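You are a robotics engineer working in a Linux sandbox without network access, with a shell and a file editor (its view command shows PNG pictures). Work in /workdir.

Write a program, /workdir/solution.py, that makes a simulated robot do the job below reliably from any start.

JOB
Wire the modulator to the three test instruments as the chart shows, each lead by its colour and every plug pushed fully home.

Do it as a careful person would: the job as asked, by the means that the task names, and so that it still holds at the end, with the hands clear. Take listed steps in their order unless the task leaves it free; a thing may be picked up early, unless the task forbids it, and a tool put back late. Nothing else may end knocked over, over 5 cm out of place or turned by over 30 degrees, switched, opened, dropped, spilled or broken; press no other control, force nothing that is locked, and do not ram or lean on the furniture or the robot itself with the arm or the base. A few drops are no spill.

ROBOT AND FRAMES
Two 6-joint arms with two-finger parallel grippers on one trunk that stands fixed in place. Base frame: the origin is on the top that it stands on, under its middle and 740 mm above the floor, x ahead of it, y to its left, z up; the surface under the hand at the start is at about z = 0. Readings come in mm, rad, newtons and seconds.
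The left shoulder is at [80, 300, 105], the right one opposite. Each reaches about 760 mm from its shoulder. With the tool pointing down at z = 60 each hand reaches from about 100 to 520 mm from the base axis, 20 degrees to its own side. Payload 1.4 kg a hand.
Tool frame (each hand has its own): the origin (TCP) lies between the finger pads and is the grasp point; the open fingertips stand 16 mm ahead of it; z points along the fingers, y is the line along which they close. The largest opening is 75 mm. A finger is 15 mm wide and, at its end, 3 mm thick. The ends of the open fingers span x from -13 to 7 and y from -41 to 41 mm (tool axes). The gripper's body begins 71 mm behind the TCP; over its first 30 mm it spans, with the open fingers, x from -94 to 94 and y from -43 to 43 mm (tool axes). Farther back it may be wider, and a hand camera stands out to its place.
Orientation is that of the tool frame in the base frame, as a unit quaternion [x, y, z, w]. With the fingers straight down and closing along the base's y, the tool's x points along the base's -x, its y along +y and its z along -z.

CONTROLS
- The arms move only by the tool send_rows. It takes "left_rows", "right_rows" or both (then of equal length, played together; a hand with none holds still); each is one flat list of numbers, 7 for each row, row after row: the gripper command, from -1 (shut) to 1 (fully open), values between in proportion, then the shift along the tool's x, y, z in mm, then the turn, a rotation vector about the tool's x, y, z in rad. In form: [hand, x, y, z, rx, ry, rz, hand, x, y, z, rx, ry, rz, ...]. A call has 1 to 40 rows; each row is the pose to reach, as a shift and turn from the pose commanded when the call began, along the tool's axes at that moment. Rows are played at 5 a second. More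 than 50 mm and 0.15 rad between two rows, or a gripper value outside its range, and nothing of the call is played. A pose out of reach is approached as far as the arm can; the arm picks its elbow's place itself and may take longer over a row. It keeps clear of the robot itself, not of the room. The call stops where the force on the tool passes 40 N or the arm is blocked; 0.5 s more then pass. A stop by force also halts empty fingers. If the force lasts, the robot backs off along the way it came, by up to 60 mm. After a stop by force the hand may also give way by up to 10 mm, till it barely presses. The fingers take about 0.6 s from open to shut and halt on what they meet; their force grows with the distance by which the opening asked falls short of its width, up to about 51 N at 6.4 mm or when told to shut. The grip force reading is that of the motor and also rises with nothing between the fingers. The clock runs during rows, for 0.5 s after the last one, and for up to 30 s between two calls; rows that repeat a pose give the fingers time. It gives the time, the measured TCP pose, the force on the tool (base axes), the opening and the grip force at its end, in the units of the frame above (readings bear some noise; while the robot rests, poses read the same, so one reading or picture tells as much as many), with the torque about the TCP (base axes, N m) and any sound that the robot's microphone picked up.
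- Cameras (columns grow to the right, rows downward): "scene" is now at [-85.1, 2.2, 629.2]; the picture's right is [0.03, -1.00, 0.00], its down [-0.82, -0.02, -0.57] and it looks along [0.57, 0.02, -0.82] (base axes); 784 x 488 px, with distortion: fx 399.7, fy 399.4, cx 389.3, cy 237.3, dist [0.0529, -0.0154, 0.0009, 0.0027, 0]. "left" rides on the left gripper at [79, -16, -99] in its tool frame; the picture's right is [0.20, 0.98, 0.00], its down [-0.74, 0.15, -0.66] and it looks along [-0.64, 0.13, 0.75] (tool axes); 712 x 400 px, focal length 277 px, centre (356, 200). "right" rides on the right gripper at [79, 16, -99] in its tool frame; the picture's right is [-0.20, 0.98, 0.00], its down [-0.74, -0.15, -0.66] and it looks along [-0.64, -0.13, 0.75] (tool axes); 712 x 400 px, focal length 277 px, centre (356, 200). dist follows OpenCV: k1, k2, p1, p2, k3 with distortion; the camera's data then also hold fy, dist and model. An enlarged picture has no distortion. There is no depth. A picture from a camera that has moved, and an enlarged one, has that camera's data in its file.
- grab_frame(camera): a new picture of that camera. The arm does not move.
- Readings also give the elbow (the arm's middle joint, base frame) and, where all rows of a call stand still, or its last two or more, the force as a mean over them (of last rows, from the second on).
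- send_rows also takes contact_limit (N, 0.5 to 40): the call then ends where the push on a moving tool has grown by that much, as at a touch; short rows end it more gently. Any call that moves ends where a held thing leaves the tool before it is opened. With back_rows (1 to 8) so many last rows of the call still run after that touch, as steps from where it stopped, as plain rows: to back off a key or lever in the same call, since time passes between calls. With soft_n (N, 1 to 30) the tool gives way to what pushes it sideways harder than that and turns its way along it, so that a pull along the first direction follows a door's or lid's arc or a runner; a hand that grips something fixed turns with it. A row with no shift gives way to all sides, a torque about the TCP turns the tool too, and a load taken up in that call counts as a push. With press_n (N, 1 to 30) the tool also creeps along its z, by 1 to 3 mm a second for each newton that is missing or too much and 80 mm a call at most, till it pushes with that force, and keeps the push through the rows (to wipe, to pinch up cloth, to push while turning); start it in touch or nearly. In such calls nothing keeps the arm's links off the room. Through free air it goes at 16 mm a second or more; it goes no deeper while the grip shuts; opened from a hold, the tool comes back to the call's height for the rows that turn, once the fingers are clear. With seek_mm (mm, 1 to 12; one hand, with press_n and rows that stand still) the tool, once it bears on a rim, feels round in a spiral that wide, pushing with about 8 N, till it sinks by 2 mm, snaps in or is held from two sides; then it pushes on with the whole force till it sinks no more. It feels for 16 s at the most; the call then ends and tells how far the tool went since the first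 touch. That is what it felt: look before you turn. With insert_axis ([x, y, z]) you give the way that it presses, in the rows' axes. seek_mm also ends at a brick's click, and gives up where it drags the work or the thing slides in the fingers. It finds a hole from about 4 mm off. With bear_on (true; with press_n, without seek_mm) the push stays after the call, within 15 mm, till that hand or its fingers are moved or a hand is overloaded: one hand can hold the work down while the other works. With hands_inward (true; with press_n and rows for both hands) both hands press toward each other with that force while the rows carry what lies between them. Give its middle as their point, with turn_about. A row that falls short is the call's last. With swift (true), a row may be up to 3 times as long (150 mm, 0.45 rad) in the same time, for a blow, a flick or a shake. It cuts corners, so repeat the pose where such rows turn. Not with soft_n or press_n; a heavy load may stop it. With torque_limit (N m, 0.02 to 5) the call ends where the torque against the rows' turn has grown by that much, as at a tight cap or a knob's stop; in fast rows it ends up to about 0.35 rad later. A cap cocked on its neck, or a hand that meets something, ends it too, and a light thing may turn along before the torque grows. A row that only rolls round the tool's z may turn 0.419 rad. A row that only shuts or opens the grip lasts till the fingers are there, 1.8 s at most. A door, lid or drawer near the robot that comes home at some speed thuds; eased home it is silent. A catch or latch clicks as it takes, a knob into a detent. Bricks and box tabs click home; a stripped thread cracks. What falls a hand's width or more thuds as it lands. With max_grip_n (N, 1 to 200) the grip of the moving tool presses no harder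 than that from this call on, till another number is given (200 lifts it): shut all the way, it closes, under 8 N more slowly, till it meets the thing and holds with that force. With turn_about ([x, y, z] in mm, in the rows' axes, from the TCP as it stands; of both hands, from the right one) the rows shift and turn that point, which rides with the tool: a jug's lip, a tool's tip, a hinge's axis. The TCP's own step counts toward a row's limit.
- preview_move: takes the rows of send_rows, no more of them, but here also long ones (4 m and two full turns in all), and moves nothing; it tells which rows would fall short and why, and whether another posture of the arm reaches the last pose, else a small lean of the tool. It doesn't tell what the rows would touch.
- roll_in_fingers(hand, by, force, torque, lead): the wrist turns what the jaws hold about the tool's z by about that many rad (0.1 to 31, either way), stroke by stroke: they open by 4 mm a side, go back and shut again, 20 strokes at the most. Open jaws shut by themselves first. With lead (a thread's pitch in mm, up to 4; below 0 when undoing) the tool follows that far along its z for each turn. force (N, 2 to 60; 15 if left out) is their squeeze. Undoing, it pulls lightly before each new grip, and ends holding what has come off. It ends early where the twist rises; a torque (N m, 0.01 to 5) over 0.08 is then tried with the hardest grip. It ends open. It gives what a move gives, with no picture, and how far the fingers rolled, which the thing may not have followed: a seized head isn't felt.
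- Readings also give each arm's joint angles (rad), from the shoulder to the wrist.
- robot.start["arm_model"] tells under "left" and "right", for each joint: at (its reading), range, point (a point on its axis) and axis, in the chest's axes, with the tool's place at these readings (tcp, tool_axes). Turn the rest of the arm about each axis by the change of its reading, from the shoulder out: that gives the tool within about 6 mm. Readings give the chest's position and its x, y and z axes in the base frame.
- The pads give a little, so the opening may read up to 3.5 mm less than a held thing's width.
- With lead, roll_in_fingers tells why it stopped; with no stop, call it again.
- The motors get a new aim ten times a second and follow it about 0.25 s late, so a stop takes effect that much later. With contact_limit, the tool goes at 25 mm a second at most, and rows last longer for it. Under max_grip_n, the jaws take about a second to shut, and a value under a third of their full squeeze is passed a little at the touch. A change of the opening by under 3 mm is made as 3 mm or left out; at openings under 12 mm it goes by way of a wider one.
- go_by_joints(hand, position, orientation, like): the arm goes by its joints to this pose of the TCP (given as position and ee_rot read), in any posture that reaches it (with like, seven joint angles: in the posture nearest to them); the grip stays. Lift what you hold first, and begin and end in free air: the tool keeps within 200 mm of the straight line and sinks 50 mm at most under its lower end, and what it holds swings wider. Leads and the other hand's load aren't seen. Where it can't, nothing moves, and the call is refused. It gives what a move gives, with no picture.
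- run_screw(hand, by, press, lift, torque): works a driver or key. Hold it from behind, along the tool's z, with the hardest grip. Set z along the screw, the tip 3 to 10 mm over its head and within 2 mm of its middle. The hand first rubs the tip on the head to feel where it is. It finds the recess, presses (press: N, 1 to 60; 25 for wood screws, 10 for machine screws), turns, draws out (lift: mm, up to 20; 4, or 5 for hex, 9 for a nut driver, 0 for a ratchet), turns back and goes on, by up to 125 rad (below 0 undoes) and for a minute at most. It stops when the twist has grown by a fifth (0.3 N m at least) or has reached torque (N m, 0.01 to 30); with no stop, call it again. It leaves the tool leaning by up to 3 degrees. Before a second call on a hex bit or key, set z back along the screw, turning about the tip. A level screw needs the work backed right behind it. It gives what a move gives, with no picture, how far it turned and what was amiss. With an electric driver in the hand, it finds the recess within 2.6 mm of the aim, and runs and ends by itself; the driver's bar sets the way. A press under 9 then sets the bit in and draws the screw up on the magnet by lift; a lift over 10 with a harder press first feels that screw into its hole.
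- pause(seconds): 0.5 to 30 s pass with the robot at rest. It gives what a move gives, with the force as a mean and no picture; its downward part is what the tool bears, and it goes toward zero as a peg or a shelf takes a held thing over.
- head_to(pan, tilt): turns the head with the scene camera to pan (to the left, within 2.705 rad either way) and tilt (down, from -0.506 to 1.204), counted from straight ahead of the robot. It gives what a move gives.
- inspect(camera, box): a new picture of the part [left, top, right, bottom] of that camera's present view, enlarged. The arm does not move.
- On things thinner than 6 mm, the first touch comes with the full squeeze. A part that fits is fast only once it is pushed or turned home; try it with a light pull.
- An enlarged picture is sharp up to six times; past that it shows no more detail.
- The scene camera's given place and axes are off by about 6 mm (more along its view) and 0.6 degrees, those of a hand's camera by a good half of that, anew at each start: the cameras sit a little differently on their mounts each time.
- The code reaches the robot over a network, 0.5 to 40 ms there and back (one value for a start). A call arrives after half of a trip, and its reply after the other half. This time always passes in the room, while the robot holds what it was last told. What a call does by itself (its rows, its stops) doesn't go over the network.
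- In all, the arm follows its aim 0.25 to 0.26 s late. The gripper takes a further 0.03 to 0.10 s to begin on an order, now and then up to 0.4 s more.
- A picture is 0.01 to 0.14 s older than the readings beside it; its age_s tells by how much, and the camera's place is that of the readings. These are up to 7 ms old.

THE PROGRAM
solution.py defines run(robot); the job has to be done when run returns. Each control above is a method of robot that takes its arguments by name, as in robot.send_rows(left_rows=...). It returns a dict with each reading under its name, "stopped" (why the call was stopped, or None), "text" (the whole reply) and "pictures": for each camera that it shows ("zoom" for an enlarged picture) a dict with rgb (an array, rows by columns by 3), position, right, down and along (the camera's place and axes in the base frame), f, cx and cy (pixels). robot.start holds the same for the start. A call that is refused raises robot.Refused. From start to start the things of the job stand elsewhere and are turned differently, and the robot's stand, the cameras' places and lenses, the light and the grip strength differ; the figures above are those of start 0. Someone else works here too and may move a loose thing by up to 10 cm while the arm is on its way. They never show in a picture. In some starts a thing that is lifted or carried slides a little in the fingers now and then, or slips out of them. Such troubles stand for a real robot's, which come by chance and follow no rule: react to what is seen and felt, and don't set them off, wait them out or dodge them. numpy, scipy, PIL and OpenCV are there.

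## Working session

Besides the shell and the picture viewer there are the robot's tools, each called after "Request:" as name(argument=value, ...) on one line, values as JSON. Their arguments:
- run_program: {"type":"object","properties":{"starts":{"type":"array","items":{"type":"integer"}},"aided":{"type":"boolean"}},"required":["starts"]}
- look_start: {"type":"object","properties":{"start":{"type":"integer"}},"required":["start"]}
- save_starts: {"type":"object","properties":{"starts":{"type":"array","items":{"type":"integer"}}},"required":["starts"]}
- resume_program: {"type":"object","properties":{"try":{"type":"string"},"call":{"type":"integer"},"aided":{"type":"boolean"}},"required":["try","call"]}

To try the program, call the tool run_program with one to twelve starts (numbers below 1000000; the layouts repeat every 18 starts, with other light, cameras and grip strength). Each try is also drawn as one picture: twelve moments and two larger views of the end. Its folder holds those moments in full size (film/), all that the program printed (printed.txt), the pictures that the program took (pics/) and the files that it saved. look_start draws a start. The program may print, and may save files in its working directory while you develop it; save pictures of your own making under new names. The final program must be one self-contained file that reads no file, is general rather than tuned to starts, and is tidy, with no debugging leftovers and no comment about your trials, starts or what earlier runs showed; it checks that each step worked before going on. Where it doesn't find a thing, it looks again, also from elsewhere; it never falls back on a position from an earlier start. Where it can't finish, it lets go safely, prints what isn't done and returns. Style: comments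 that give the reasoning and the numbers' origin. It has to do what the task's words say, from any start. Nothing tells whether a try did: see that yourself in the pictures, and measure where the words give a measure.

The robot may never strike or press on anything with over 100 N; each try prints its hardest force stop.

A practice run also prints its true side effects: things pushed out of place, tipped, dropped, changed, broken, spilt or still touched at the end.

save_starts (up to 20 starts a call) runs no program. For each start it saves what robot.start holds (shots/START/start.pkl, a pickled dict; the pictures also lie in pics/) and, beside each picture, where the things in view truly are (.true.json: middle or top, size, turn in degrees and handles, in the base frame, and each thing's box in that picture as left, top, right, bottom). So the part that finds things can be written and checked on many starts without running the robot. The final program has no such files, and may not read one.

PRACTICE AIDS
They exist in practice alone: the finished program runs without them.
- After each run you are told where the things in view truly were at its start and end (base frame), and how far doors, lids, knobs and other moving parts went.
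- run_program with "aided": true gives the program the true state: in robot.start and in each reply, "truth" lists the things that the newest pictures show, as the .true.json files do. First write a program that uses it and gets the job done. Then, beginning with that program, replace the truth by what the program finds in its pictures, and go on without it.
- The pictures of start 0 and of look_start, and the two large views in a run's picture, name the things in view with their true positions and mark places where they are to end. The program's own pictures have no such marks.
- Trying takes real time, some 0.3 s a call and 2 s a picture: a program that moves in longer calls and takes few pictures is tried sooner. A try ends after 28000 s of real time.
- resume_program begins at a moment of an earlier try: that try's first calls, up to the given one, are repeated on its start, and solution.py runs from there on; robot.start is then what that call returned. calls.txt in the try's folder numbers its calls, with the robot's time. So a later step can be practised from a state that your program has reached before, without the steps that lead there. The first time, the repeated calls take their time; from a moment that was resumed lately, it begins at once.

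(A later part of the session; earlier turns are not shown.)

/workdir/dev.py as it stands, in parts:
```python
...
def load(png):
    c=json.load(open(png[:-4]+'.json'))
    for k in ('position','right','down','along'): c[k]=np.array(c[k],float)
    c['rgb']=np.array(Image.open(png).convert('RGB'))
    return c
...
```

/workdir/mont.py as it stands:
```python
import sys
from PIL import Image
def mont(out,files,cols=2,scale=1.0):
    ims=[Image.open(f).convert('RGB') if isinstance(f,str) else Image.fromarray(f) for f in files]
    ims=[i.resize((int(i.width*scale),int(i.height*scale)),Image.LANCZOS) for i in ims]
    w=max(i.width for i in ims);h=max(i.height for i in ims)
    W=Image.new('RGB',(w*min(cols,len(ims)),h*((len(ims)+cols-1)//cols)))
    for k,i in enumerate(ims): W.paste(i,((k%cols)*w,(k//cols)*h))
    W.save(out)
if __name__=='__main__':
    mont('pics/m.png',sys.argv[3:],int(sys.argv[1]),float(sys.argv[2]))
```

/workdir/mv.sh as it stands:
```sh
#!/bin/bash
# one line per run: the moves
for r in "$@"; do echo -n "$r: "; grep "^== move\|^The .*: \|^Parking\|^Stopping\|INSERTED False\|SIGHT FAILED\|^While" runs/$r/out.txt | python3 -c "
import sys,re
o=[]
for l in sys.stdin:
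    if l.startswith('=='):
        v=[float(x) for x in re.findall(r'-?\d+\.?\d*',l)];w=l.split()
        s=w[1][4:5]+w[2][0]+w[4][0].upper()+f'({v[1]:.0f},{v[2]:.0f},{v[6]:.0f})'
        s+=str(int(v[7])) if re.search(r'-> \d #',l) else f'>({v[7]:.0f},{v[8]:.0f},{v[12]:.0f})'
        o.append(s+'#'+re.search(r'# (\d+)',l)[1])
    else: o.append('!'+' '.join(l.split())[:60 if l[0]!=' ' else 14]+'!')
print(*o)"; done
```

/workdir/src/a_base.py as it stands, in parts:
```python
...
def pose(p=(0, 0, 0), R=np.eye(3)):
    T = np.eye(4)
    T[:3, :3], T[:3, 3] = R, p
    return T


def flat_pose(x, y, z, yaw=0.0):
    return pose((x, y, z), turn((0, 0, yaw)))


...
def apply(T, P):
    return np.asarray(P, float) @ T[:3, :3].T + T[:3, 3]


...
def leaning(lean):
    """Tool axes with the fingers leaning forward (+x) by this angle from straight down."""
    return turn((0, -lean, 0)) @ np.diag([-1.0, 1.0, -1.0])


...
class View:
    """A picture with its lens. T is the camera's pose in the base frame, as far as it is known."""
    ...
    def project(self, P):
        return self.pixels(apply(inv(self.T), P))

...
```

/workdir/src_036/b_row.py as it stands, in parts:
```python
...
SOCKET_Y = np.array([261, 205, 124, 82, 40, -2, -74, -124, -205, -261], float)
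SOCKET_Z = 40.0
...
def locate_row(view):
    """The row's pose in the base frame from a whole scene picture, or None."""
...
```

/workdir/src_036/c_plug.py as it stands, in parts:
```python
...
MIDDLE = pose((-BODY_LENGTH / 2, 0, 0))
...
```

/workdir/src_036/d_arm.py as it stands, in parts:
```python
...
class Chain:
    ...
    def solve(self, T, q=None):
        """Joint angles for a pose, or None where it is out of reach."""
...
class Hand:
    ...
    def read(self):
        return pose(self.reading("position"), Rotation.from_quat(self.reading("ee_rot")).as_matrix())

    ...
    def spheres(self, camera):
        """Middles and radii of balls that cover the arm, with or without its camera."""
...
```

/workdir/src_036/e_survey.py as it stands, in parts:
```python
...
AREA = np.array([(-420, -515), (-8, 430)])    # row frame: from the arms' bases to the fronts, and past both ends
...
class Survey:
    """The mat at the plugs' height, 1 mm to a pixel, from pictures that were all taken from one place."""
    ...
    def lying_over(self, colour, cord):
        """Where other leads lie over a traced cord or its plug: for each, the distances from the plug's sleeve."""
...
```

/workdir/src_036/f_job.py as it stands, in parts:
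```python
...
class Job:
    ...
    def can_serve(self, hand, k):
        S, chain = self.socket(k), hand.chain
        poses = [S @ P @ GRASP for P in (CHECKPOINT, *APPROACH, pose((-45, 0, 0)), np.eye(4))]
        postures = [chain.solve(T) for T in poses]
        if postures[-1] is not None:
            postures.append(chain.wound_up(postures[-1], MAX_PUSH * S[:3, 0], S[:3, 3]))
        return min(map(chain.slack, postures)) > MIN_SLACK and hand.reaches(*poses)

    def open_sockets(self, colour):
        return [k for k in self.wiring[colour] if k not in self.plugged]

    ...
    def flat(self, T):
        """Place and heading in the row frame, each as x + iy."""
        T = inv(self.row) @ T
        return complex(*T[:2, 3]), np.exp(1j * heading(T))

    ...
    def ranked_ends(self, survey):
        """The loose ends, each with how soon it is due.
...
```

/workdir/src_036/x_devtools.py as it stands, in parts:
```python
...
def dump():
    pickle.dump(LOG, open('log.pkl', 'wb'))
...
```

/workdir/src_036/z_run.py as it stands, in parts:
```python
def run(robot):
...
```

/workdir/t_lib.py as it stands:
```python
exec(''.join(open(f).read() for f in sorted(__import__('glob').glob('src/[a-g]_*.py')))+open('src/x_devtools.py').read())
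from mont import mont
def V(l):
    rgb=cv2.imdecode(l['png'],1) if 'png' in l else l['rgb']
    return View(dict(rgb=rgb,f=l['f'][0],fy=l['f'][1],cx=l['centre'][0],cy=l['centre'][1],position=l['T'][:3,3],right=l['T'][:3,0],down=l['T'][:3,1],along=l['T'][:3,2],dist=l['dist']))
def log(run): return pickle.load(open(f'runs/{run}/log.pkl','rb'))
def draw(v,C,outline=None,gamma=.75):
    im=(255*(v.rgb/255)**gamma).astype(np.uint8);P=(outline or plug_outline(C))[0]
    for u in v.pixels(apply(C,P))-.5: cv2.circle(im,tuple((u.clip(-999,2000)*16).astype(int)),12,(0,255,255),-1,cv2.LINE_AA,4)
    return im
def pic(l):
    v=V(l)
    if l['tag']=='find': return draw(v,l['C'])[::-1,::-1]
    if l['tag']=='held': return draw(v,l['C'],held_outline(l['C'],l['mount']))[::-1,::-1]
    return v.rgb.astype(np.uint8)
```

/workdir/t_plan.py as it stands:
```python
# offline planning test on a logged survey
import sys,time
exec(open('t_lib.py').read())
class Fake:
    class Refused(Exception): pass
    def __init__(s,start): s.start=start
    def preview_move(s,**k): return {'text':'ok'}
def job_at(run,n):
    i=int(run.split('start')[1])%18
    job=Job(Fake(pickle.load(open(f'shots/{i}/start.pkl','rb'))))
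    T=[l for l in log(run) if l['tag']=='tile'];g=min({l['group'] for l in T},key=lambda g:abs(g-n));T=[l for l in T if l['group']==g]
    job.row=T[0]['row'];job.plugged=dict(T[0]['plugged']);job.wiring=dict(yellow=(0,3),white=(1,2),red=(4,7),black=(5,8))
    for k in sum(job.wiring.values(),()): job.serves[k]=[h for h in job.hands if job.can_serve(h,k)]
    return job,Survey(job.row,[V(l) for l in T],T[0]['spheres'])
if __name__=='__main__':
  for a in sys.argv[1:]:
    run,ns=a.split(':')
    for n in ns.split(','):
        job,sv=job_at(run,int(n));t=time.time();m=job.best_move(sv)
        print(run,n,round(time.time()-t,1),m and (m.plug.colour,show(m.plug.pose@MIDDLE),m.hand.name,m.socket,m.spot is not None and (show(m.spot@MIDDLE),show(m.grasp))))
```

View /workdir/pics/m.png

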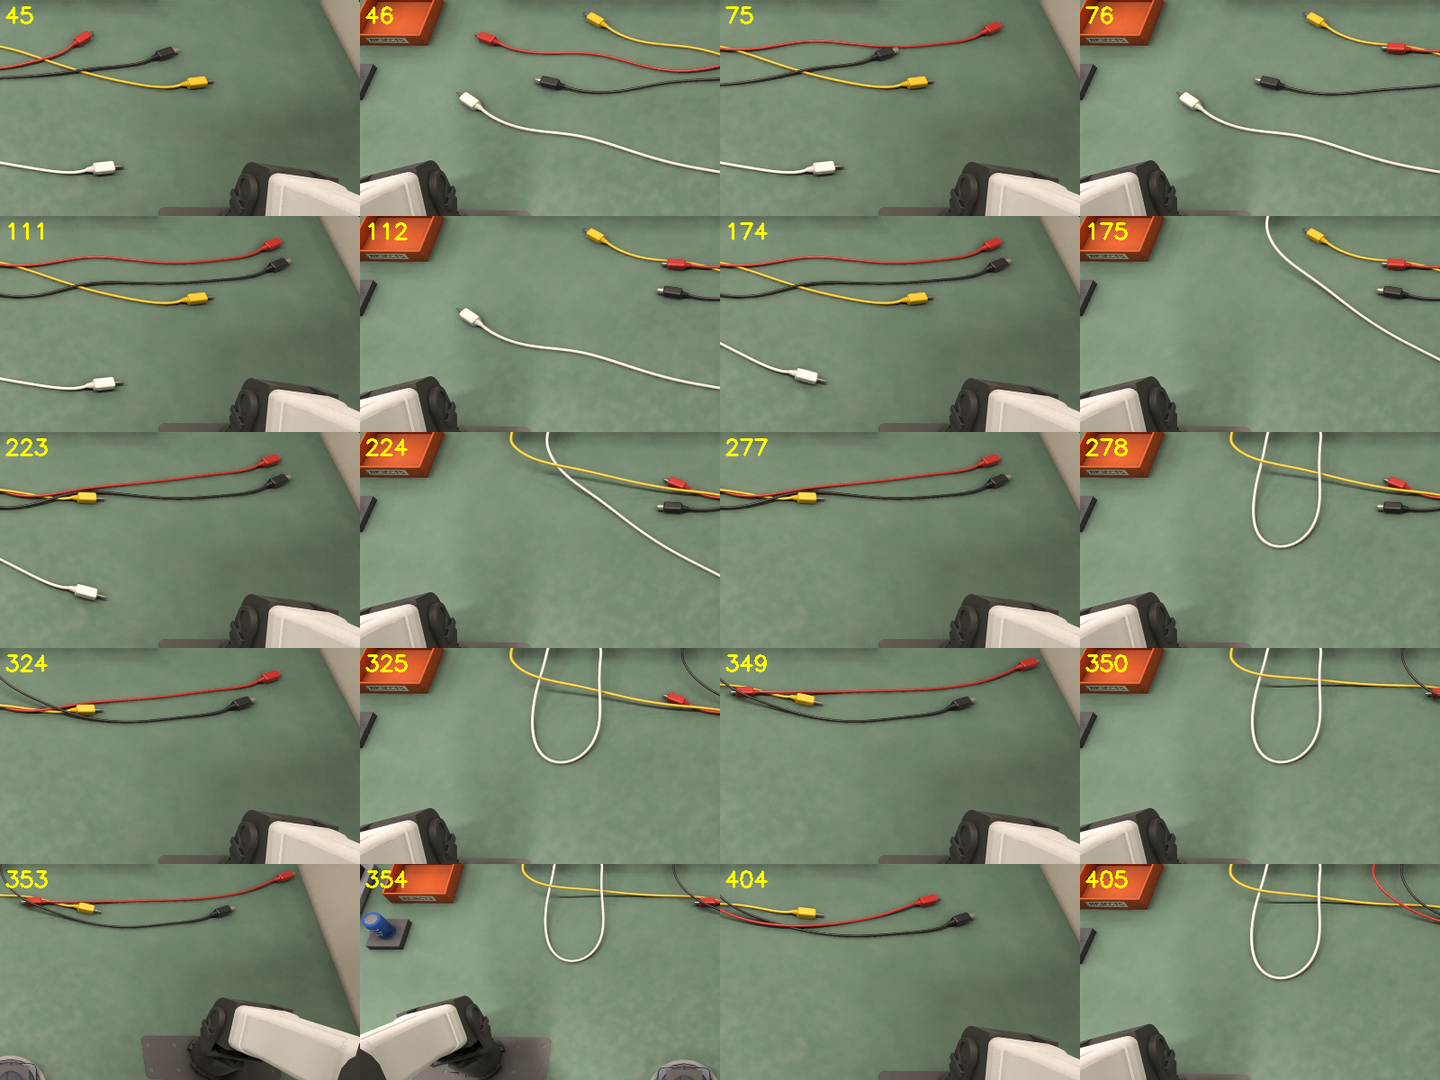

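```bash
cd /workdir && cat > t_end.py <<'E'
# end states of runs, cropped round the leads
import sys,glob,cv2,numpy as np
from mont import mont
ims=[]
for pat in sys.argv[1:]:
  for d in sorted(glob.glob(f'runs/{pat}*')):
    f=sorted(glob.glob(d+'/film/*.png'))[-1];im=cv2.imread(f)[...,::-1];h,w=im.shape[:2]
    c=cv2.resize(np.ascontiguousarray(im[int(.33*h):int(.74*h),int(.31*w):int(.73*w)]),(360,220),interpolation=cv2.INTER_CUBIC)
    cv2.putText(c,d.split('start')[1],(5,210),0,.7,(255,255,0),2);ims.append(c)
print(im.shape);mont('pics/m.png',ims,4,1)
E
python3 t_end.py 036 037
```

```text
(400, 640, 3)
```

View /workdir/pics/m.png

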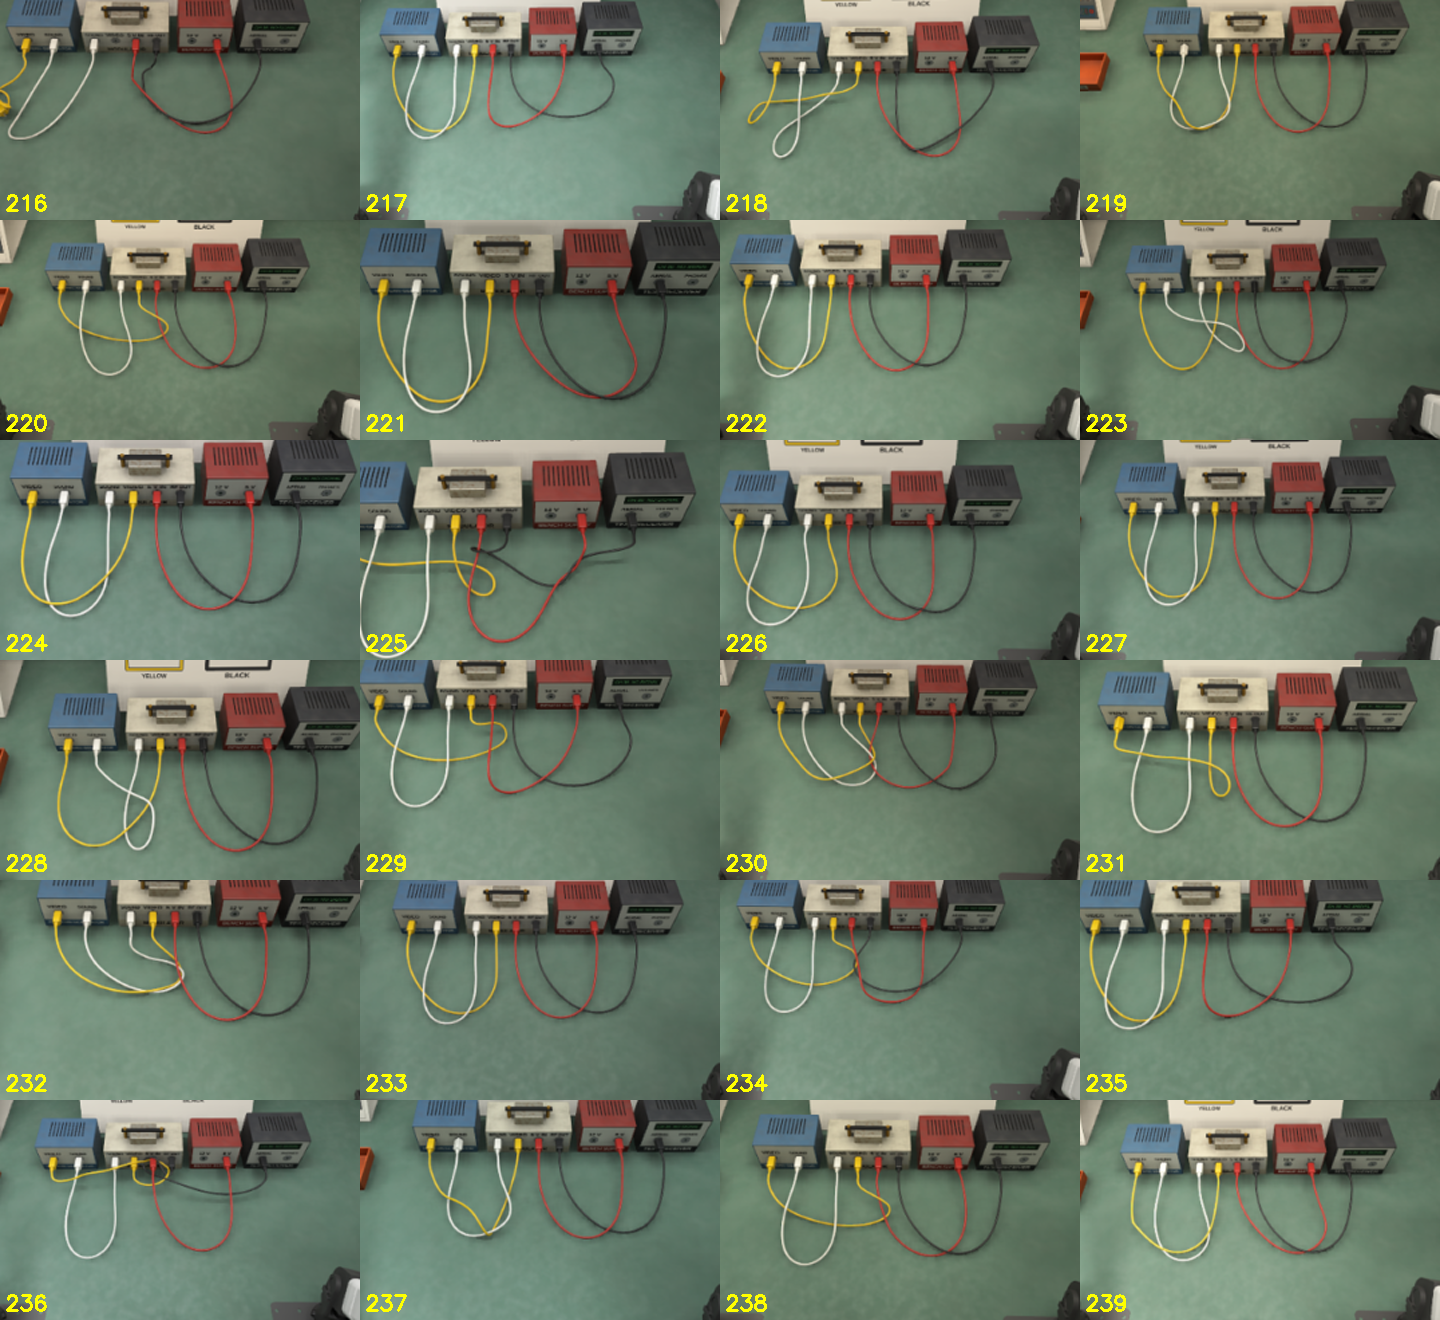

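```bash
cd /workdir && cat > t_re.py <<'E'
# offline replay of the surveys of final-build runs (pictures) and dev runs (log)
import sys,time,json,glob,os
exec(open('t_plan.py').read().split("if __name__")[0])
def PV(f):
    j=json.load(open(f[:-3]+'json'));j['rgb']=cv2.imread(f)[...,::-1];return View(j)
def parked(run):
    i=int(run.split('start')[1])%18
    job=Job(Fake(pickle.load(open(f'shots/{i}/start.pkl','rb'))))
    for h in job.hands:
        T=flat_pose(290,h.side*360,370,h.side*0.28)@pose(R=leaning(1.1));q=h.chain.solve(T)
        job.readings.update({h.name+'_position':T[:3,3],h.name+'_ee_rot':Rotation.from_matrix(T[:3,:3]).as_quat(),h.name+'_joint angles':np.insert(q,2,0)});h.command=T;h.opening=26
    job.wiring=dict(yellow=(0,3),white=(1,2),red=(4,7),black=(5,8));return job
def states(run):
    """(n, job, survey) for each survey from the head"""
    job=parked(run);col={k:c for c,s in job.wiring.items() for k in s}
    def ready(row):
        job.row=row
        if not job.serves:
            for k in col: job.serves[k]=[h for h in job.hands if job.can_serve(h,k)]
    if os.path.exists(f'runs/{run}/log.pkl'):
        T=[l for l in log(run) if l['tag']=='tile']
        for g in sorted({l['group'] for l in T}):
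            G=[l for l in T if l['group']==g]
            if len(G)!=2: continue
            ready(G[0]['row']);job.plugged=dict(G[0]['plugged']);yield g,job,lambda:Survey(job.row,[V(l) for l in G],G[0]['spheres'])
        return
    fs=sorted(glob.glob(f'runs/{run}/pics/*.png'),key=lambda f:int(f.split('/')[-1].split('_')[0]));num=lambda f:int(f.split('/')[-1].split('_')[0])
    ready(locate_row(PV([f for f in fs if 'scene' in f][1])))
    sph=sum((h.spheres(True) for h in job.hands),[(np.zeros(3),65)]);seats={};last=0;wide=[]
    for f in fs:
        if 'zoom' not in f or num(f)<20: continue
        j=json.load(open(f[:-3]+'json'))
        if j['position'][2]<550: continue
        if num(f)>last+1: seats={};wide=[]
        last=num(f)
        if j['f']>1700:
            v=PV(f);k=min(col,key=lambda k:np.linalg.norm(v.project(apply(job.row,(-10,SOCKET_Y[k],SOCKET_Z)))-v.size/2));seats[k]=col[k]
        else:
            wide.append(f)
            if len(wide)==2 and j['along'][2]>-.86:
                job.plugged=dict(seats);yield num(f),job,lambda:Survey(job.row,[PV(w) for w in wide],sph)
def top(sv,job=None,scale=1):
    im=np.full(sv.seen.shape+(3,),(60,110,80),np.float32)*np.where(sv.seen,1,.5)[...,None]
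    for c,rgb in dict(yellow=(255,220,0),white=(255,255,255),red=(255,40,40),black=(0,0,0)).items():
        s=sv.shares[c].clip(0,1)[...,None];im=im*(1-s)+s*np.array(rgb)
    return np.ascontiguousarray(im.astype(np.uint8)[::-1,::-1])
def px(z): return np.stack([AREA[1,1]-np.imag(z),AREA[1,0]-np.real(z)],-1).astype(np.int32)
def tell(m,job):
    if m is None: return None
    p=job.flat(m.plug.pose@MIDDLE)[0];s=f"{'CORD ' if m.by_cord else 'tow ' if m.draws else ''}{m.plug.colour} {m.hand.name[0]} ({p.real:.0f},{p.imag:.0f})->"
    if m.spot is None: return s+str(m.socket)
    g=job.flat(m.spot@MIDDLE)[0];return s+f"({g.real:.0f},{g.imag:.0f})"
E
cat > t_over.py <<'E'
exec(open('t_re.py').read())
from multiprocessing import Pool
def one(run):
    out=[]
    for n,job,sv in states(run):
        if all(k in job.plugged for k in range(4)): break
        sv=sv();o=[]
        for r,e in job.ranked_ends(sv):
            if e.colour in('yellow','white') and len(job.open_sockets(e.colour))==1:
                for other,al in sv.lying_over(e.colour,e.cord).items():
                    if other in('red','black'): o.append(f"{other[0]}{2-len(job.open_sockets(other))}/{e.colour[0]}@{e.unseen+al[0]:.0f}-{e.unseen+al[-1]:.0f}")
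        out.append(f"{n}[{''.join(map(str,job.plugged))}]"+','.join(o))
    return run+' '+' '.join(out)
if __name__=='__main__':
    runs=[os.path.basename(d) for p in sys.argv[1:] for d in sorted(glob.glob(f'runs/{p}*'))]
    with Pool(os.cpu_count()) as P:
        for l in P.imap(one,runs): print(l)
E
nproc; time python3 t_over.py 036 037
```

```text
2
036_start216 46[] 76[] 112[] 175[1] 224[10]r0/y@45-50,b0/y@25-25 278[102]r0/y@45-50,b0/y@25-25 325[1025]r0/y@-30-50,b1/y@5-10 350[1025]r0/y@35-65,b1/y@95-100 405[10254]r1/y@130-130,b1/y@95-95 440[10254]r1/y@130-130,b1/y@90-90 558[10254]r1/y@150-155,b1/y@140-140 581[10254]r1/y@115-120,b1/y@-30-105 614[10254] 647[4] 671[10254]b1/y@-30--30 699[10254] 731[10254] 764[10254] 850[10254] 875[10254] 959[10254] 1060[102547] 1149[1025478] 1201[1025478] 1275[1025478] 1348[1025478] 1422[1025478]
036_start217 46[] 85[] 126[] 190[0] 253[01] 298[2]
036_start218 49[] 80[] 107[] 153[2] 200[23]b0/y@20-250 250[235]b1/y@5-110 277[235]b1/y@5-75 302[235]b1/y@-20--15 348[2351]b1/y@-20--15 371[2351] 409[2351]
036_start219 48[] 84[] 107[] 149[3] 218[32] 242[32]b0/y@195-215 274[32]b0/y@195-215 319[321]b0/y@195-215 356[321]b0/y@180-205
036_start220 48[] 84[] 120[] 172[0]r0/y@15-15 238[02]r0/y@15-15 283[024]r1/y@120-120 312[024]r1/y@120-120 359[0241]r1/y@120-120
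036_start221 49[] 85[] 107[] 167[3] 202[3] 259[31] 302[312]
036_start222 47[] 72[] 105[] 160[0]r0/y@145-150 222[01]r0/y@145-150 271[012]r0/y@145-150
036_start223 49[] 86[] 153[] 204[3] 253[32]b0/w@155-165 293[32]b0/y@170-245,b0/w@135-150 338[320]b0/w@60-65 375[320]b0/w@235-240
036_start224 48[] 75[] 111[] 155[3] 194[3] 251[31] 297[312] 328[312]
036_start225 48[] 94[] 136[] 190[3]r0/y@95-100 279[30] 352[30] 389[30] 477[301]
036_start226 49[] 84[] 121[] 186[0] 240[0] 276[0] 340[01] 376[01] 419[013]
036_start227 48[] 71[] 110[] 182[0]b0/y@50-130 235[0]b0/y@50-130 274[0]b0/y@100-130 318[01]b0/y@55-130 363[012]b0/y@50-125
037_start228 48[] 74[] 110[] 154[3] 198[32] 233[32] 257[32] 303[320] 337[320] 364[320] 385[320] 410[320] 435[320] 463[320] 500[320]
037_start229 88[] 124[] 176[0]r0/y@110-115 215[0]r0/y@110-115 282[01]r0/y@110-115 326[012]r0/y@110-115
037_start230 47[] 70[] 126[1]r0/w@30-35 161[1]r0/w@30-35 225[] 242[13]r0/y@185-190,r0/w@25-30 274[13]r0/w@50-55 303[13]r0/y@130-190,b0/y@155-160,r0/w@5-10 350[134]r1/y@295-300,r1/w@55-60 396[1342]r1/y@370-370 430[1342]r1/y@360-360
037_start231 47[] 84[] 123[] 165[3]r0/y@135-140 207[3]r0/y@135-140 309[31]r0/y@135-140 352[312]r0/y@135-140 385[312]r0/y@155-165,b0/y@270-290 426[312]r0/y@160-165,b0/y@265-290 523[5]
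037_start232 46[] 79[] 111[] 173[1]b0/w@110-115 253[13]b0/y@295-300,b0/w@105-110 296[132]b0/y@285-285 326[132]b0/y@255-270 362[132]b0/y@295-315
037_start233 47[] 73[] 109[] 173[1] 233[13] 286[130]
037_start234 45[] 74[] 109[] 172[1] 219[10]r0/y@50-55,b0/y@25-25 269[102]r0/y@50-55,b0/y@25-25 317[1025]r0/y@50-50,b1/y@5-10 354[1025]r0/y@90-155
037_start235 45[] 84[] 123[] 193[0] 251[01] 302[012]
037_start236 47[] 75[] 101[] 158[3]b0/y@15-250 196[3]b0/y@15-250 273[31]b0/y@15-250 324[312]b0/y@15-250 368[3125]b1/y@15-245
037_start237 47[] 82[] 105[] 159[3] 231[32] 256[32]b0/y@175-200 289[32]b0/y@220-245 341[321]b0/y@220-245 375[321]
037_start238 47[] 83[] 119[] 169[0]r0/y@15-20 200[0]r0/y@15-20 263[01]r0/y@15-20 306[014]r1/y@120-120 351[0142]r1/y@120-120 400[423]r1/y@265-270
037_start239 48[] 84[] 108[] 167[3] 203[3] 243[3] 305[32] 336[32] 383[321] 403[321]
real	3m46.031s
user	7m10.463s
sys	0m5.654s
```

```bash
cd /workdir && for d in runs/03[2-5]_*; do r=$(basename $d); [ -f $d/out.txt ] && ./mv.sh $r | grep " C[ywrb]"; done | cut -c1-520; grep -n "SOCKET_Y =\|^CASES\|^BESIDE\|^BODY_\|^PIN_LEN\|^MIDDLE\|^FINGER_" src/*.py
```

```text
032_start100: TrR(244,-281,-72)>(246,-441,-70)#60 TbR(196,-224,-64)>(206,-441,-70)#93 yL(271,321,61)0#110 !The yellow plug: out of reach! yL(268,323,57)0#131 !The yellow plug: out of reach! CwR(125,-159,99)>(186,-302,113)#187 wL(155,105,103)>(282,269,54)#221 wL(285,274,75)1#238 bR(186,28,80)5#286 CyL(232,268,-105)>(282,339,-122)#327 TyR(224,-60,-83)>(185,-282,-81)#361 yR(249,170,89)3#379 yL(195,-282,-90)0#434 !The yellow plug: out of reach! wL(210,-175,-111)2#457 CyR(222,-152,-77)>(224,-101,-88)#512 rR(252,31,75)4#
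032_start104: CrR(375,-124,93)>(208,-388,58)#47 TbR(244,-160,-63)>(348,-468,-57)#84 wL(341,264,72)1#101 TyR(369,-336,-72)>(368,-468,-70)#158 yR(367,-4,68)3#175 rR(361,-107,55)4#217 wL(357,-201,-52)2#258 yR(355,-352,-69)>(247,-303,-72)#315 yR(249,-306,-60)>(187,-253,-72)#349 yL(186,-252,-58)0#369 bR(239,-9,85)5#414 rR(300,-326,-68)7#459 bR(340,-419,-60)8#501
032_start105: TrR(298,-250,-64)>(316,-486,-68)#68 TbR(243,-202,-63)>(276,-486,-67)#111 wR(191,168,67)2#131 yR(370,-345,-55)3#178 CwL(205,-104,-114)>(199,35,-89)#250 CyR(220,30,95)>(219,-45,89)#273 wL(192,-131,-38)>(178,-175,-36)#323 wL(180,-174,-38)1#347 yR(214,8,75)>(200,200,18)#413 yL(189,187,52)>(280,250,18)#459 yL(277,250,33)0#478 TbR(273,-440,-74)>(256,-485,-76)#542 rR(279,37,82)4#563 !INSERTED False! bR(260,-12,75)5#655 rR(301,-383,-66)7#699 bR(248,-389,-61)8#743
032_start108: TrR(366,-122,-52)>(386,-429,-68)#51 TbR(334,-241,-66)>(346,-409,-68)#84 wL(252,327,60)1#101 yL(403,168,55)0#149 wL(158,-106,-105)2#194 bR(293,61,83)5#239 rR(342,41,68)4#291 !The red plug: it has slipped! CyL(313,18,-121)>(264,90,-62)#315 yL(296,-16,-25)3#334 rL(364,34,43)4#379 rR(361,-330,-66)7#421 bR(321,-314,-49)8#465
032_start111: TbR(271,-296,-64)>(336,-520,-59)#63 TrR(410,-277,-48)>(376,-540,-77)#88 bR(269,-57,82)5#111 CyR(391,-290,97)>(336,-540,78)#159 yR(407,-150,75)3#181 wR(348,108,77)2#241 yR(377,-419,-82)>(216,-256,-108)#303 CyR(326,-83,-84)>(315,20,-82)#343 yL(260,-249,-112)0#368 CwL(338,-22,-107)>(315,120,-80)#422 CwL(332,18,-40)>(355,180,-88)#452 CwL(366,50,-60)>(295,179,-60)#481 CbL(227,10,-93)>(235,39,-90)#512 wL(398,75,2)1#537 !INSERTED False! !INSERTED False! !INSERTED False! !The white plug: the plug does not go 
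032_start135: TrR(250,-168,-68)>(208,-445,-80)#70 TbR(181,-232,-70)>(188,-445,-70)#108 yR(314,159,63)3#128 CwR(86,-101,97)>(188,-285,119)#223 wL(159,130,90)>(288,265,54)#261 wL(294,266,60)1#285 wL(202,-168,-90)2#335 yR(288,-305,-63)>(188,-260,-72)#394 yL(187,-266,-92)0#413 !The yellow plug: out of reach! yL(193,-262,-120)0#436 !The yellow plug: out of reach! CyR(232,-234,-122)>(268,-185,-127)#472 CrR(221,-275,72)>(288,-425,108)#493 yR(245,-217,-154)>(188,-185,-126)#529 yR(193,-191,-162)>(228,-235,-90)#556 yR(236,-2
032_start137: CrR(349,-263,97)>(339,-441,87)#48 TbR(227,-227,-67)>(260,-502,-67)#84 !The black plug: out of reach! TbR(227,-227,-67)>(260,-502,-67)#119 !The black plug: out of reach! yL(350,301,59)0#128 TwR(178,-215,-67)>(239,-362,-54)#211 wR(242,-367,-54)2#229 yL(243,-174,-75)3#287 wR(141,126,38)>(275,134,18)#350 wL(276,137,8)1#369 rR(365,-34,76)4#414 bL(227,-227,-67)5#456 rR(336,-410,-65)7#508 CbR(199,26,96)>(317,-201,117)#556 bR(280,-83,102)8#584 bL(311,-178,146)>(216,-42,108)#667 bR(217,-36,121)5#691
032_start20: TrR(353,-337,-64)>(332,-498,-75)#52 TbR(338,-216,-54)>(272,-498,-83)#74 wR(176,193,67)2#90 yR(278,208,75)3#133 CbR(266,-144,106)>(293,-258,103)#180 yR(287,-326,-69)>(233,-288,-72)#219 bR(265,-97,64)5#243 yL(239,-287,-63)0#288 wL(152,-265,-90)1#334 rR(299,-28,80)4#385 bR(264,-448,-84)8#428 !The black plug: the plug sits badly in the fingers! rR(316,-404,-65)7#452 bR(248,-386,-62)8#496
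032_start29: CrR(348,-245,100)>(333,-420,85)#45 TbR(226,-202,-67)>(253,-460,-67)#79 yL(349,317,57)0#96 TwR(180,-191,-67)>(213,-361,-62)#173 wR(158,103,83)2#190 wL(211,-279,-84)1#244 yL(244,-133,-71)3#297 rR(357,-9,77)4#339 bR(230,14,76)5#397 bR(252,-412,-73)8#439 rR(325,-377,-65)7#481
032_start30: TrR(280,-221,-52)>(215,-538,-82)#51 TbR(170,-264,-61)>(275,-538,-55)#83 yR(295,66,67)3#97 wR(106,42,83)1#137 yR(256,-404,-74)>(274,-278,-72)#186 yR(290,-287,-19)>(274,-228,-54)#209 yR(283,-230,-2)>(274,-178,-36)#232 yR(282,-178,14)>(274,-103,-18)#256 wR(172,-261,-75)>(274,-278,-54)#291 wR(278,-278,-60)2#307 yR(277,-17,73)>(173,96,0)#371 yL(199,106,45)>(233,172,18)#414 yL(234,166,30)0#433 rR(219,-70,78)4#478 bR(153,-80,95)5#520 rR(225,-449,-77)7#563 bR(261,-482,-65)8#605 !The black plug: out of reach! b
033_start100: TrR(245,-282,-71)>(246,-441,-70)#59 TbR(197,-225,-65)>(206,-441,-70)#93 yL(271,321,61)0#126 CwL(123,-145,96)>(185,-261,114)#205 !The white cord: it has slipped! wL(136,125,83)>(242,294,54)#235 wL(240,296,56)1#267 wL(175,-160,-82)2#316 bR(184,33,86)5#375 yL(197,-123,-85)3#415 rR(250,29,75)4#459 bR(201,-380,-78)8#507 rR(231,-343,-71)7#551
033_start111: TbR(272,-297,-64)>(296,-541,-67)#59 TrR(410,-276,-48)>(356,-541,-80)#78 yR(420,105,72)3#94 wR(416,-219,-55)2#151 yR(420,-386,-74)>(215,-256,-108)#201 wL(325,275,110)>(294,194,36)#228 wL(295,200,33)1#246 CyR(286,-217,-149)>(295,-181,-124)#299 yL(257,-261,-112)0#317 rR(384,-70,74)4#363 bR(321,-260,-127)>(396,-331,-72)#416 bR(399,-335,-71)8#455 rR(358,-453,-74)7#498 bL(209,24,173)>(175,-6,144)#568 bR(170,0,158)5#591
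033_start112: TrR(341,-360,-79)>(305,-497,-80)#59 TbR(219,-229,-75)>(205,-498,-75)#93 yL(354,242,70)0#112 wR(174,294,61)2#167 rR(342,-30,82)4#210 CwL(86,-117,-93)>(183,-38,-133)#276 wL(137,-114,-60)>(164,-188,-54)#317 wL(169,-186,-52)1#336 yL(341,-180,-65)3#380 bR(251,-31,70)5#435 rR(288,-364,-80)7#477 bR(205,-396,-69)8#521
033_start117: TrR(237,-157,-68)>(212,-417,-77)#71 TbR(169,-221,-71)>(192,-417,-67)#109 yL(300,166,60)0#129 CwR(73,-96,102)>(212,-257,130)#207 wL(154,152,105)>(234,298,54)#244 wL(243,300,74)1#282 !INSERTED False! rR(249,52,74)4#357 wL(221,-149,-98)2#402 yL(254,-123,-72)3#460 CbR(83,-16,108)>(213,-57,160)#532 bR(180,-417,-78)8#576 bL(168,-25,-158)5#617 rL(198,-233,-64)7#657
033_start135: TrR(250,-168,-69)>(208,-445,-80)#71 TbR(182,-233,-71)>(188,-445,-71)#109 yR(314,159,62)3#129 CwR(86,-100,96)>(188,-285,119)#220 wL(158,131,98)>(288,265,54)#258 wL(283,269,55)1#296 !INSERTED False! wL(196,-173,-75)2#366 yL(288,-305,-65)0#415 !The yellow plug: the arm does not get to its place! yL(288,-305,-65)0#429 !The yellow plug: the arm does not get to its place! yR(288,-305,-65)>(188,-260,-90)#459 yL(193,-262,-100)0#478 CbR(89,-19,114)>(188,-65,152)#552 bR(160,-40,150)5#571 rR(242,69,66)4#632 rR(2
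033_start137: TrR(372,-330,-70)>(340,-501,-78)#45 TbR(226,-227,-67)>(240,-501,-70)#79 yL(350,301,59)0#113 TwR(178,-214,-67)>(199,-362,-64)#196 wR(148,105,83)2#213 wL(195,-303,-90)1#258 yL(246,-158,-79)3#299 rR(368,-32,68)4#342 bL(240,-217,-82)5#383 rR(328,-410,-66)7#431 CbR(295,27,30)>(317,-181,91)#480 bR(265,-8,106)5#520 bR(318,-101,74)8#564 !INSERTED False!
034_start101: CrR(340,-242,100)>(327,-416,86)#44 TbR(219,-200,-67)>(267,-456,-64)#78 yL(342,322,58)0#111 TwR(172,-188,-67)>(206,-356,-62)#190 wL(149,105,84)>(305,159,36)#226 wL(307,160,41)1#243 wL(213,-196,-82)2#283 yL(238,-132,-82)3#329 rR(349,-6,78)4#388 bR(234,15,78)5#437 rR(316,-374,-66)7#484 bR(254,-375,-60)8#528
034_start103: TrR(352,-212,-71)>(359,-436,-70)#62 TbR(252,-106,-70)>(320,-396,-62)#97 yL(369,337,74)0#117 wL(228,268,69)>(286,274,54)#183 wL(289,281,52)1#217 wL(219,-143,-90)2#264 yL(404,-130,-71)3#330 bR(284,69,77)5#381 rR(356,-400,-76)7#441 bR(313,-377,-72)8#484 CrR(311,-73,62)>(282,-155,67)#533 rR(344,80,67)>(385,199,36)#576 rL(391,200,41)4#599 !INSERTED False!
034_start119: CrR(349,-259,99)>(336,-435,86)#45 TbR(226,-221,-68)>(317,-475,-56)#79 yL(351,305,59)0#111 TwR(179,-207,-67)>(256,-355,-51)#187 wR(160,99,90)2#204 wL(248,-302,-74)1#244 yL(246,-151,-83)3#299 rR(360,-25,77)4#337 bR(247,-3,78)5#401 bR(305,-437,-66)8#444 rR(327,-396,-64)7#486
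034_start128: TrR(344,-319,-63)>(324,-469,-75)#49 TbR(328,-201,-56)>(204,-490,-94)#71 wR(167,193,68)2#87 yR(266,208,76)3#128 bR(212,-476,-88)8#186 yL(278,-279,-73)0#231 CbL(337,-4,96)>(320,-69,93)#288 !The black cord: the fingers did not close on it alone! wL(150,-252,-95)1#312 rR(290,-1,79)4#363 rR(311,-381,-65)7#412 bL(234,25,-149)>(179,-5,-125)#522 bL(195,2,-134)5#545
034_start135: TrR(250,-167,-68)>(206,-445,-80)#71 TbR(181,-232,-70)>(286,-425,-50)#109 yR(314,159,63)3#129 CwR(95,-103,89)>(227,-285,126)#216 wL(173,128,97)>(288,265,54)#254 wL(295,266,60)1#291 yL(289,-305,-64)0#338 wL(236,-183,-84)2#386 !INSERTED False! bR(281,-381,-86)8#479 rR(281,-83,-109)>(187,-135,-126)#544 rL(191,-133,-129)7#565 rL(223,82,-78)4#613 CbL(213,-24,164)>(268,-85,139)#688 bL(108,-44,-151)5#711
034_start136: TrR(238,-275,-72)>(238,-437,-71)#59 TbR(191,-219,-66)>(198,-418,-70)#93 yL(264,323,62)0#124 CwL(118,-142,96)>(217,-237,129)#224 wL(144,138,105)>(275,173,36)#255 wL(277,178,58)1#272 wL(187,-174,-92)2#328 TbR(214,-70,-116)>(197,-358,-78)#387 yL(199,-106,-71)3#406 rR(179,25,93)7#448 bR(203,-338,-86)8#514 CbL(245,41,153)>(196,-78,78)#561 rR(241,-463,-91)4#582 bR(216,8,60)5#629
034_start138: TrR(295,-229,-53)>(226,-546,-83)#50 TbR(185,-270,-62)>(206,-526,-68)#83 yR(312,56,65)3#99 wR(124,35,82)2#138 bR(212,-515,-68)8#197 yR(269,-407,-75)>(288,-262,-72)#253 CbR(166,-18,56)>(189,-106,99)#276 wR(183,-304,-49)>(269,-162,-54)#318 wL(280,-167,-5)1#336 yR(276,-283,-30)>(289,-187,-36)#387 yL(292,-191,-4)0#407 rR(240,-72,77)4#454 rR(229,-447,-73)7#496 bR(153,33,71)5#551 !The black plug: the arm does not get to its place! bR(155,37,67)5#577
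035_start109: TrR(366,-228,-67)>(381,-446,-68)#61 TbR(264,-196,-63)>(301,-426,-64)#98 yL(328,327,67)0#135 !INSERTED False! wL(195,345,69)1#219 wL(191,-118,-74)2#273 yL(310,-121,-74)3#317 bR(247,38,78)5#368 rR(359,24,77)7#418 bR(298,-386,-72)8#462 CrR(376,-445,-70)>(341,-386,-60)#509 rR(362,-414,-44)>(180,-262,-90)#542 rL(182,-262,-63)4#565 yL(431,276,0)0#607 wL(431,220,0)1#634 wL(432,139,0)2#661 yL(432,97,0)3#687 bL(432,13,0)5#713 rR(434,-109,0)7#740 bR(435,-190,0)8#768 rL(433,55,0)4#796
035_start115: TrR(304,-160,-75)>(187,-486,-91)#61 CbR(129,-7,64)>(228,-326,107)#119 yR(342,133,67)3#140 CwL(180,65,-80)>(211,334,-96)#194 wL(230,389,69)1#234 yR(296,-354,-70)>(308,-277,-72)#303 CbR(238,35,132)>(269,-67,108)#326 bR(163,-47,112)8#343 wL(173,-117,-109)2#384 CyL(216,-51,-106)>(230,34,-99)#434 CyL(194,-26,-88)>(190,54,-86)#458 yL(257,-154,-58)0#478 rR(308,-19,30)4#525 bL(314,-192,-71)5#593 rR(206,-368,-88)7#649 bL(303,146,-177)>(210,199,126)#719 bL(209,209,145)>(170,174,108)#752 bR(164,189,154)8#775 yL(
035_start116: TbR(217,-253,-79)>(306,-473,-56)#62 TrR(343,-180,-59)>(286,-493,-81)#84 yR(287,196,96)3#100 wR(183,224,67)2#163 yL(266,-264,-64)0#206 wL(159,-259,-78)1#254 rR(307,-20,100)4#298 bR(239,-27,53)5#364 rR(277,-399,-79)7#411 CbR(298,-180,14)>(189,-192,7)#467 CbR(278,-184,16)>(189,-192,10)#492 bR(240,-165,54)8#515 yL(387,48,-0)3#565 wL(388,90,-0)2#591 yL(389,227,-0)0#617 wL(388,171,-0)1#644 rL(387,6,-0)4#671 bR(386,-36,-0)5#699 rR(385,-158,-0)7#725 bR(384,-239,-0)8#751
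src/b_row.py:7:SOCKET_Y = np.array([261, 205, 124, 82, 40, -2, -74, -124, -205, -261], float)
src/b_row.py:14:CASES = [(294, 168, 82), (150, -28, 68), (-44, -154, 82), (-170, -296, 98)]
src/b_row.py:18:BESIDE = [(-108, 0, 384, 505, 30), (-215, -125, 435, 525, 55), (-300, 300, 550, 900, 300), (-600, 600, -900, -540, 900)]
src/b_row.py:84:FINGER_REAR, FINGER_END = 6.85, 16.0      # tool x of the edge that faces the camera, tool z of the tips
src/c_plug.py:7:BODY_LENGTH, BODY_HALF, BODY_ROUNDING = 28.0, 7.0, 3.0
src/c_plug.py:8:PIN_LENGTH = {"yellow": 14.0, "white": 14.0, "red": 9.0, "black": 9.0}
src/c_plug.py:9:MIDDLE = pose((-BODY_LENGTH / 2, 0, 0))
```

```bash
cd /workdir && cat > t_tv.py <<'E'
# top views: run:n,n,n ...
exec(open('t_re.py').read())
import pickle
os.makedirs('cache',exist_ok=True)
def state(run,n):
    f=f'cache/{run}_{n}.pkl'
    if not os.path.exists(f):
        for m,job,sv in states(run):
            if m==n:
                s=sv();pickle.dump((job.row,job.plugged,{k:[h.name for h in v] for k,v in job.serves.items()},{k:(v.astype(np.float32) if isinstance(v,np.ndarray) and v.dtype==float and v.size>99 else v) for k,v in s.__dict__.items()}),open(f,'wb'));break
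    row,plugged,serves,d=pickle.load(open(f,'rb'));job=parked(run);job.row,job.plugged=row,plugged
    job.serves={k:[h for h in job.hands if h.name in v] for k,v in serves.items()};s=Survey.__new__(Survey);s.__dict__.update(d);return job,s
def cases(args):
    for a in args:
        run,ns=a.split(':');run=os.path.basename(glob.glob(f'runs/{run}' if 'start' in run else f'runs/*start{run}')[-1])
        for n in ns.split(','): yield run,int(n)
if __name__=='__main__':
    ims=[]
    for run,n in cases(sys.argv[1:]):
        job,sv=state(run,n);im=top(sv)[:350,90:];im=np.ascontiguousarray(im);cv2.putText(im,f"{run.split('start')[1]}:{n}",(5,30),0,1,(0,255,255),2);ims.append(im)
    mont('pics/m.png',ims,3,.58)
E
time python3 t_tv.py 216:46,112,278 220:48,120,238 222:47,105,271 229:88,124,326 230:47,70,126 232:46,111,253 234:45,109,269 238:47,119,263
```

```text
real	1m5.237s
user	1m4.869s
sys	0m0.756s
```

View /workdir/pics/m.png

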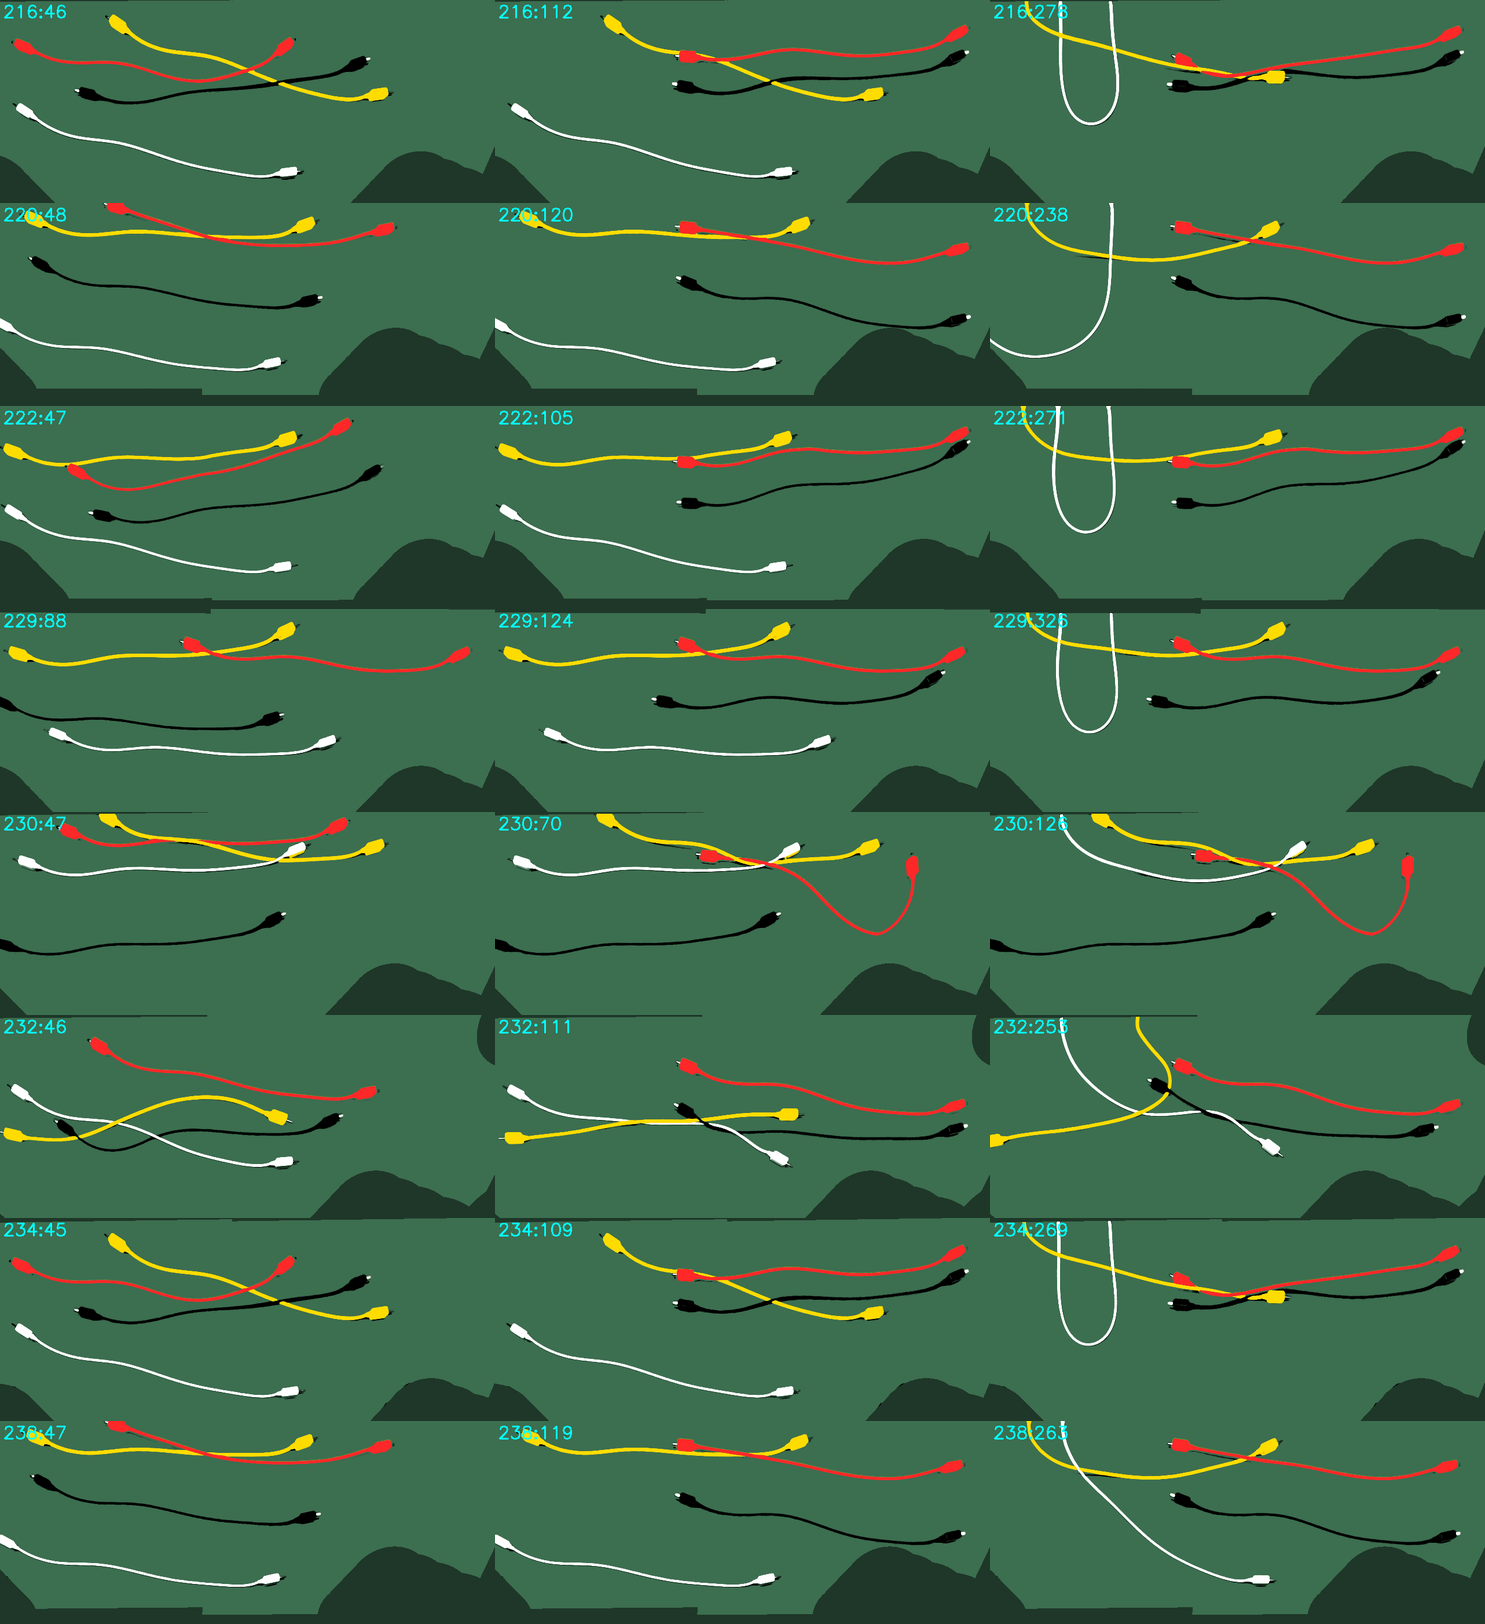

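```bash
cd /workdir && python3 t_tv.py 236:47,75,101 218:49,107,200 227:48,110,363 225:48,136,190 231:47,123,352 223:49,153,338 237:47,105,341
```

```text
(no output)
```

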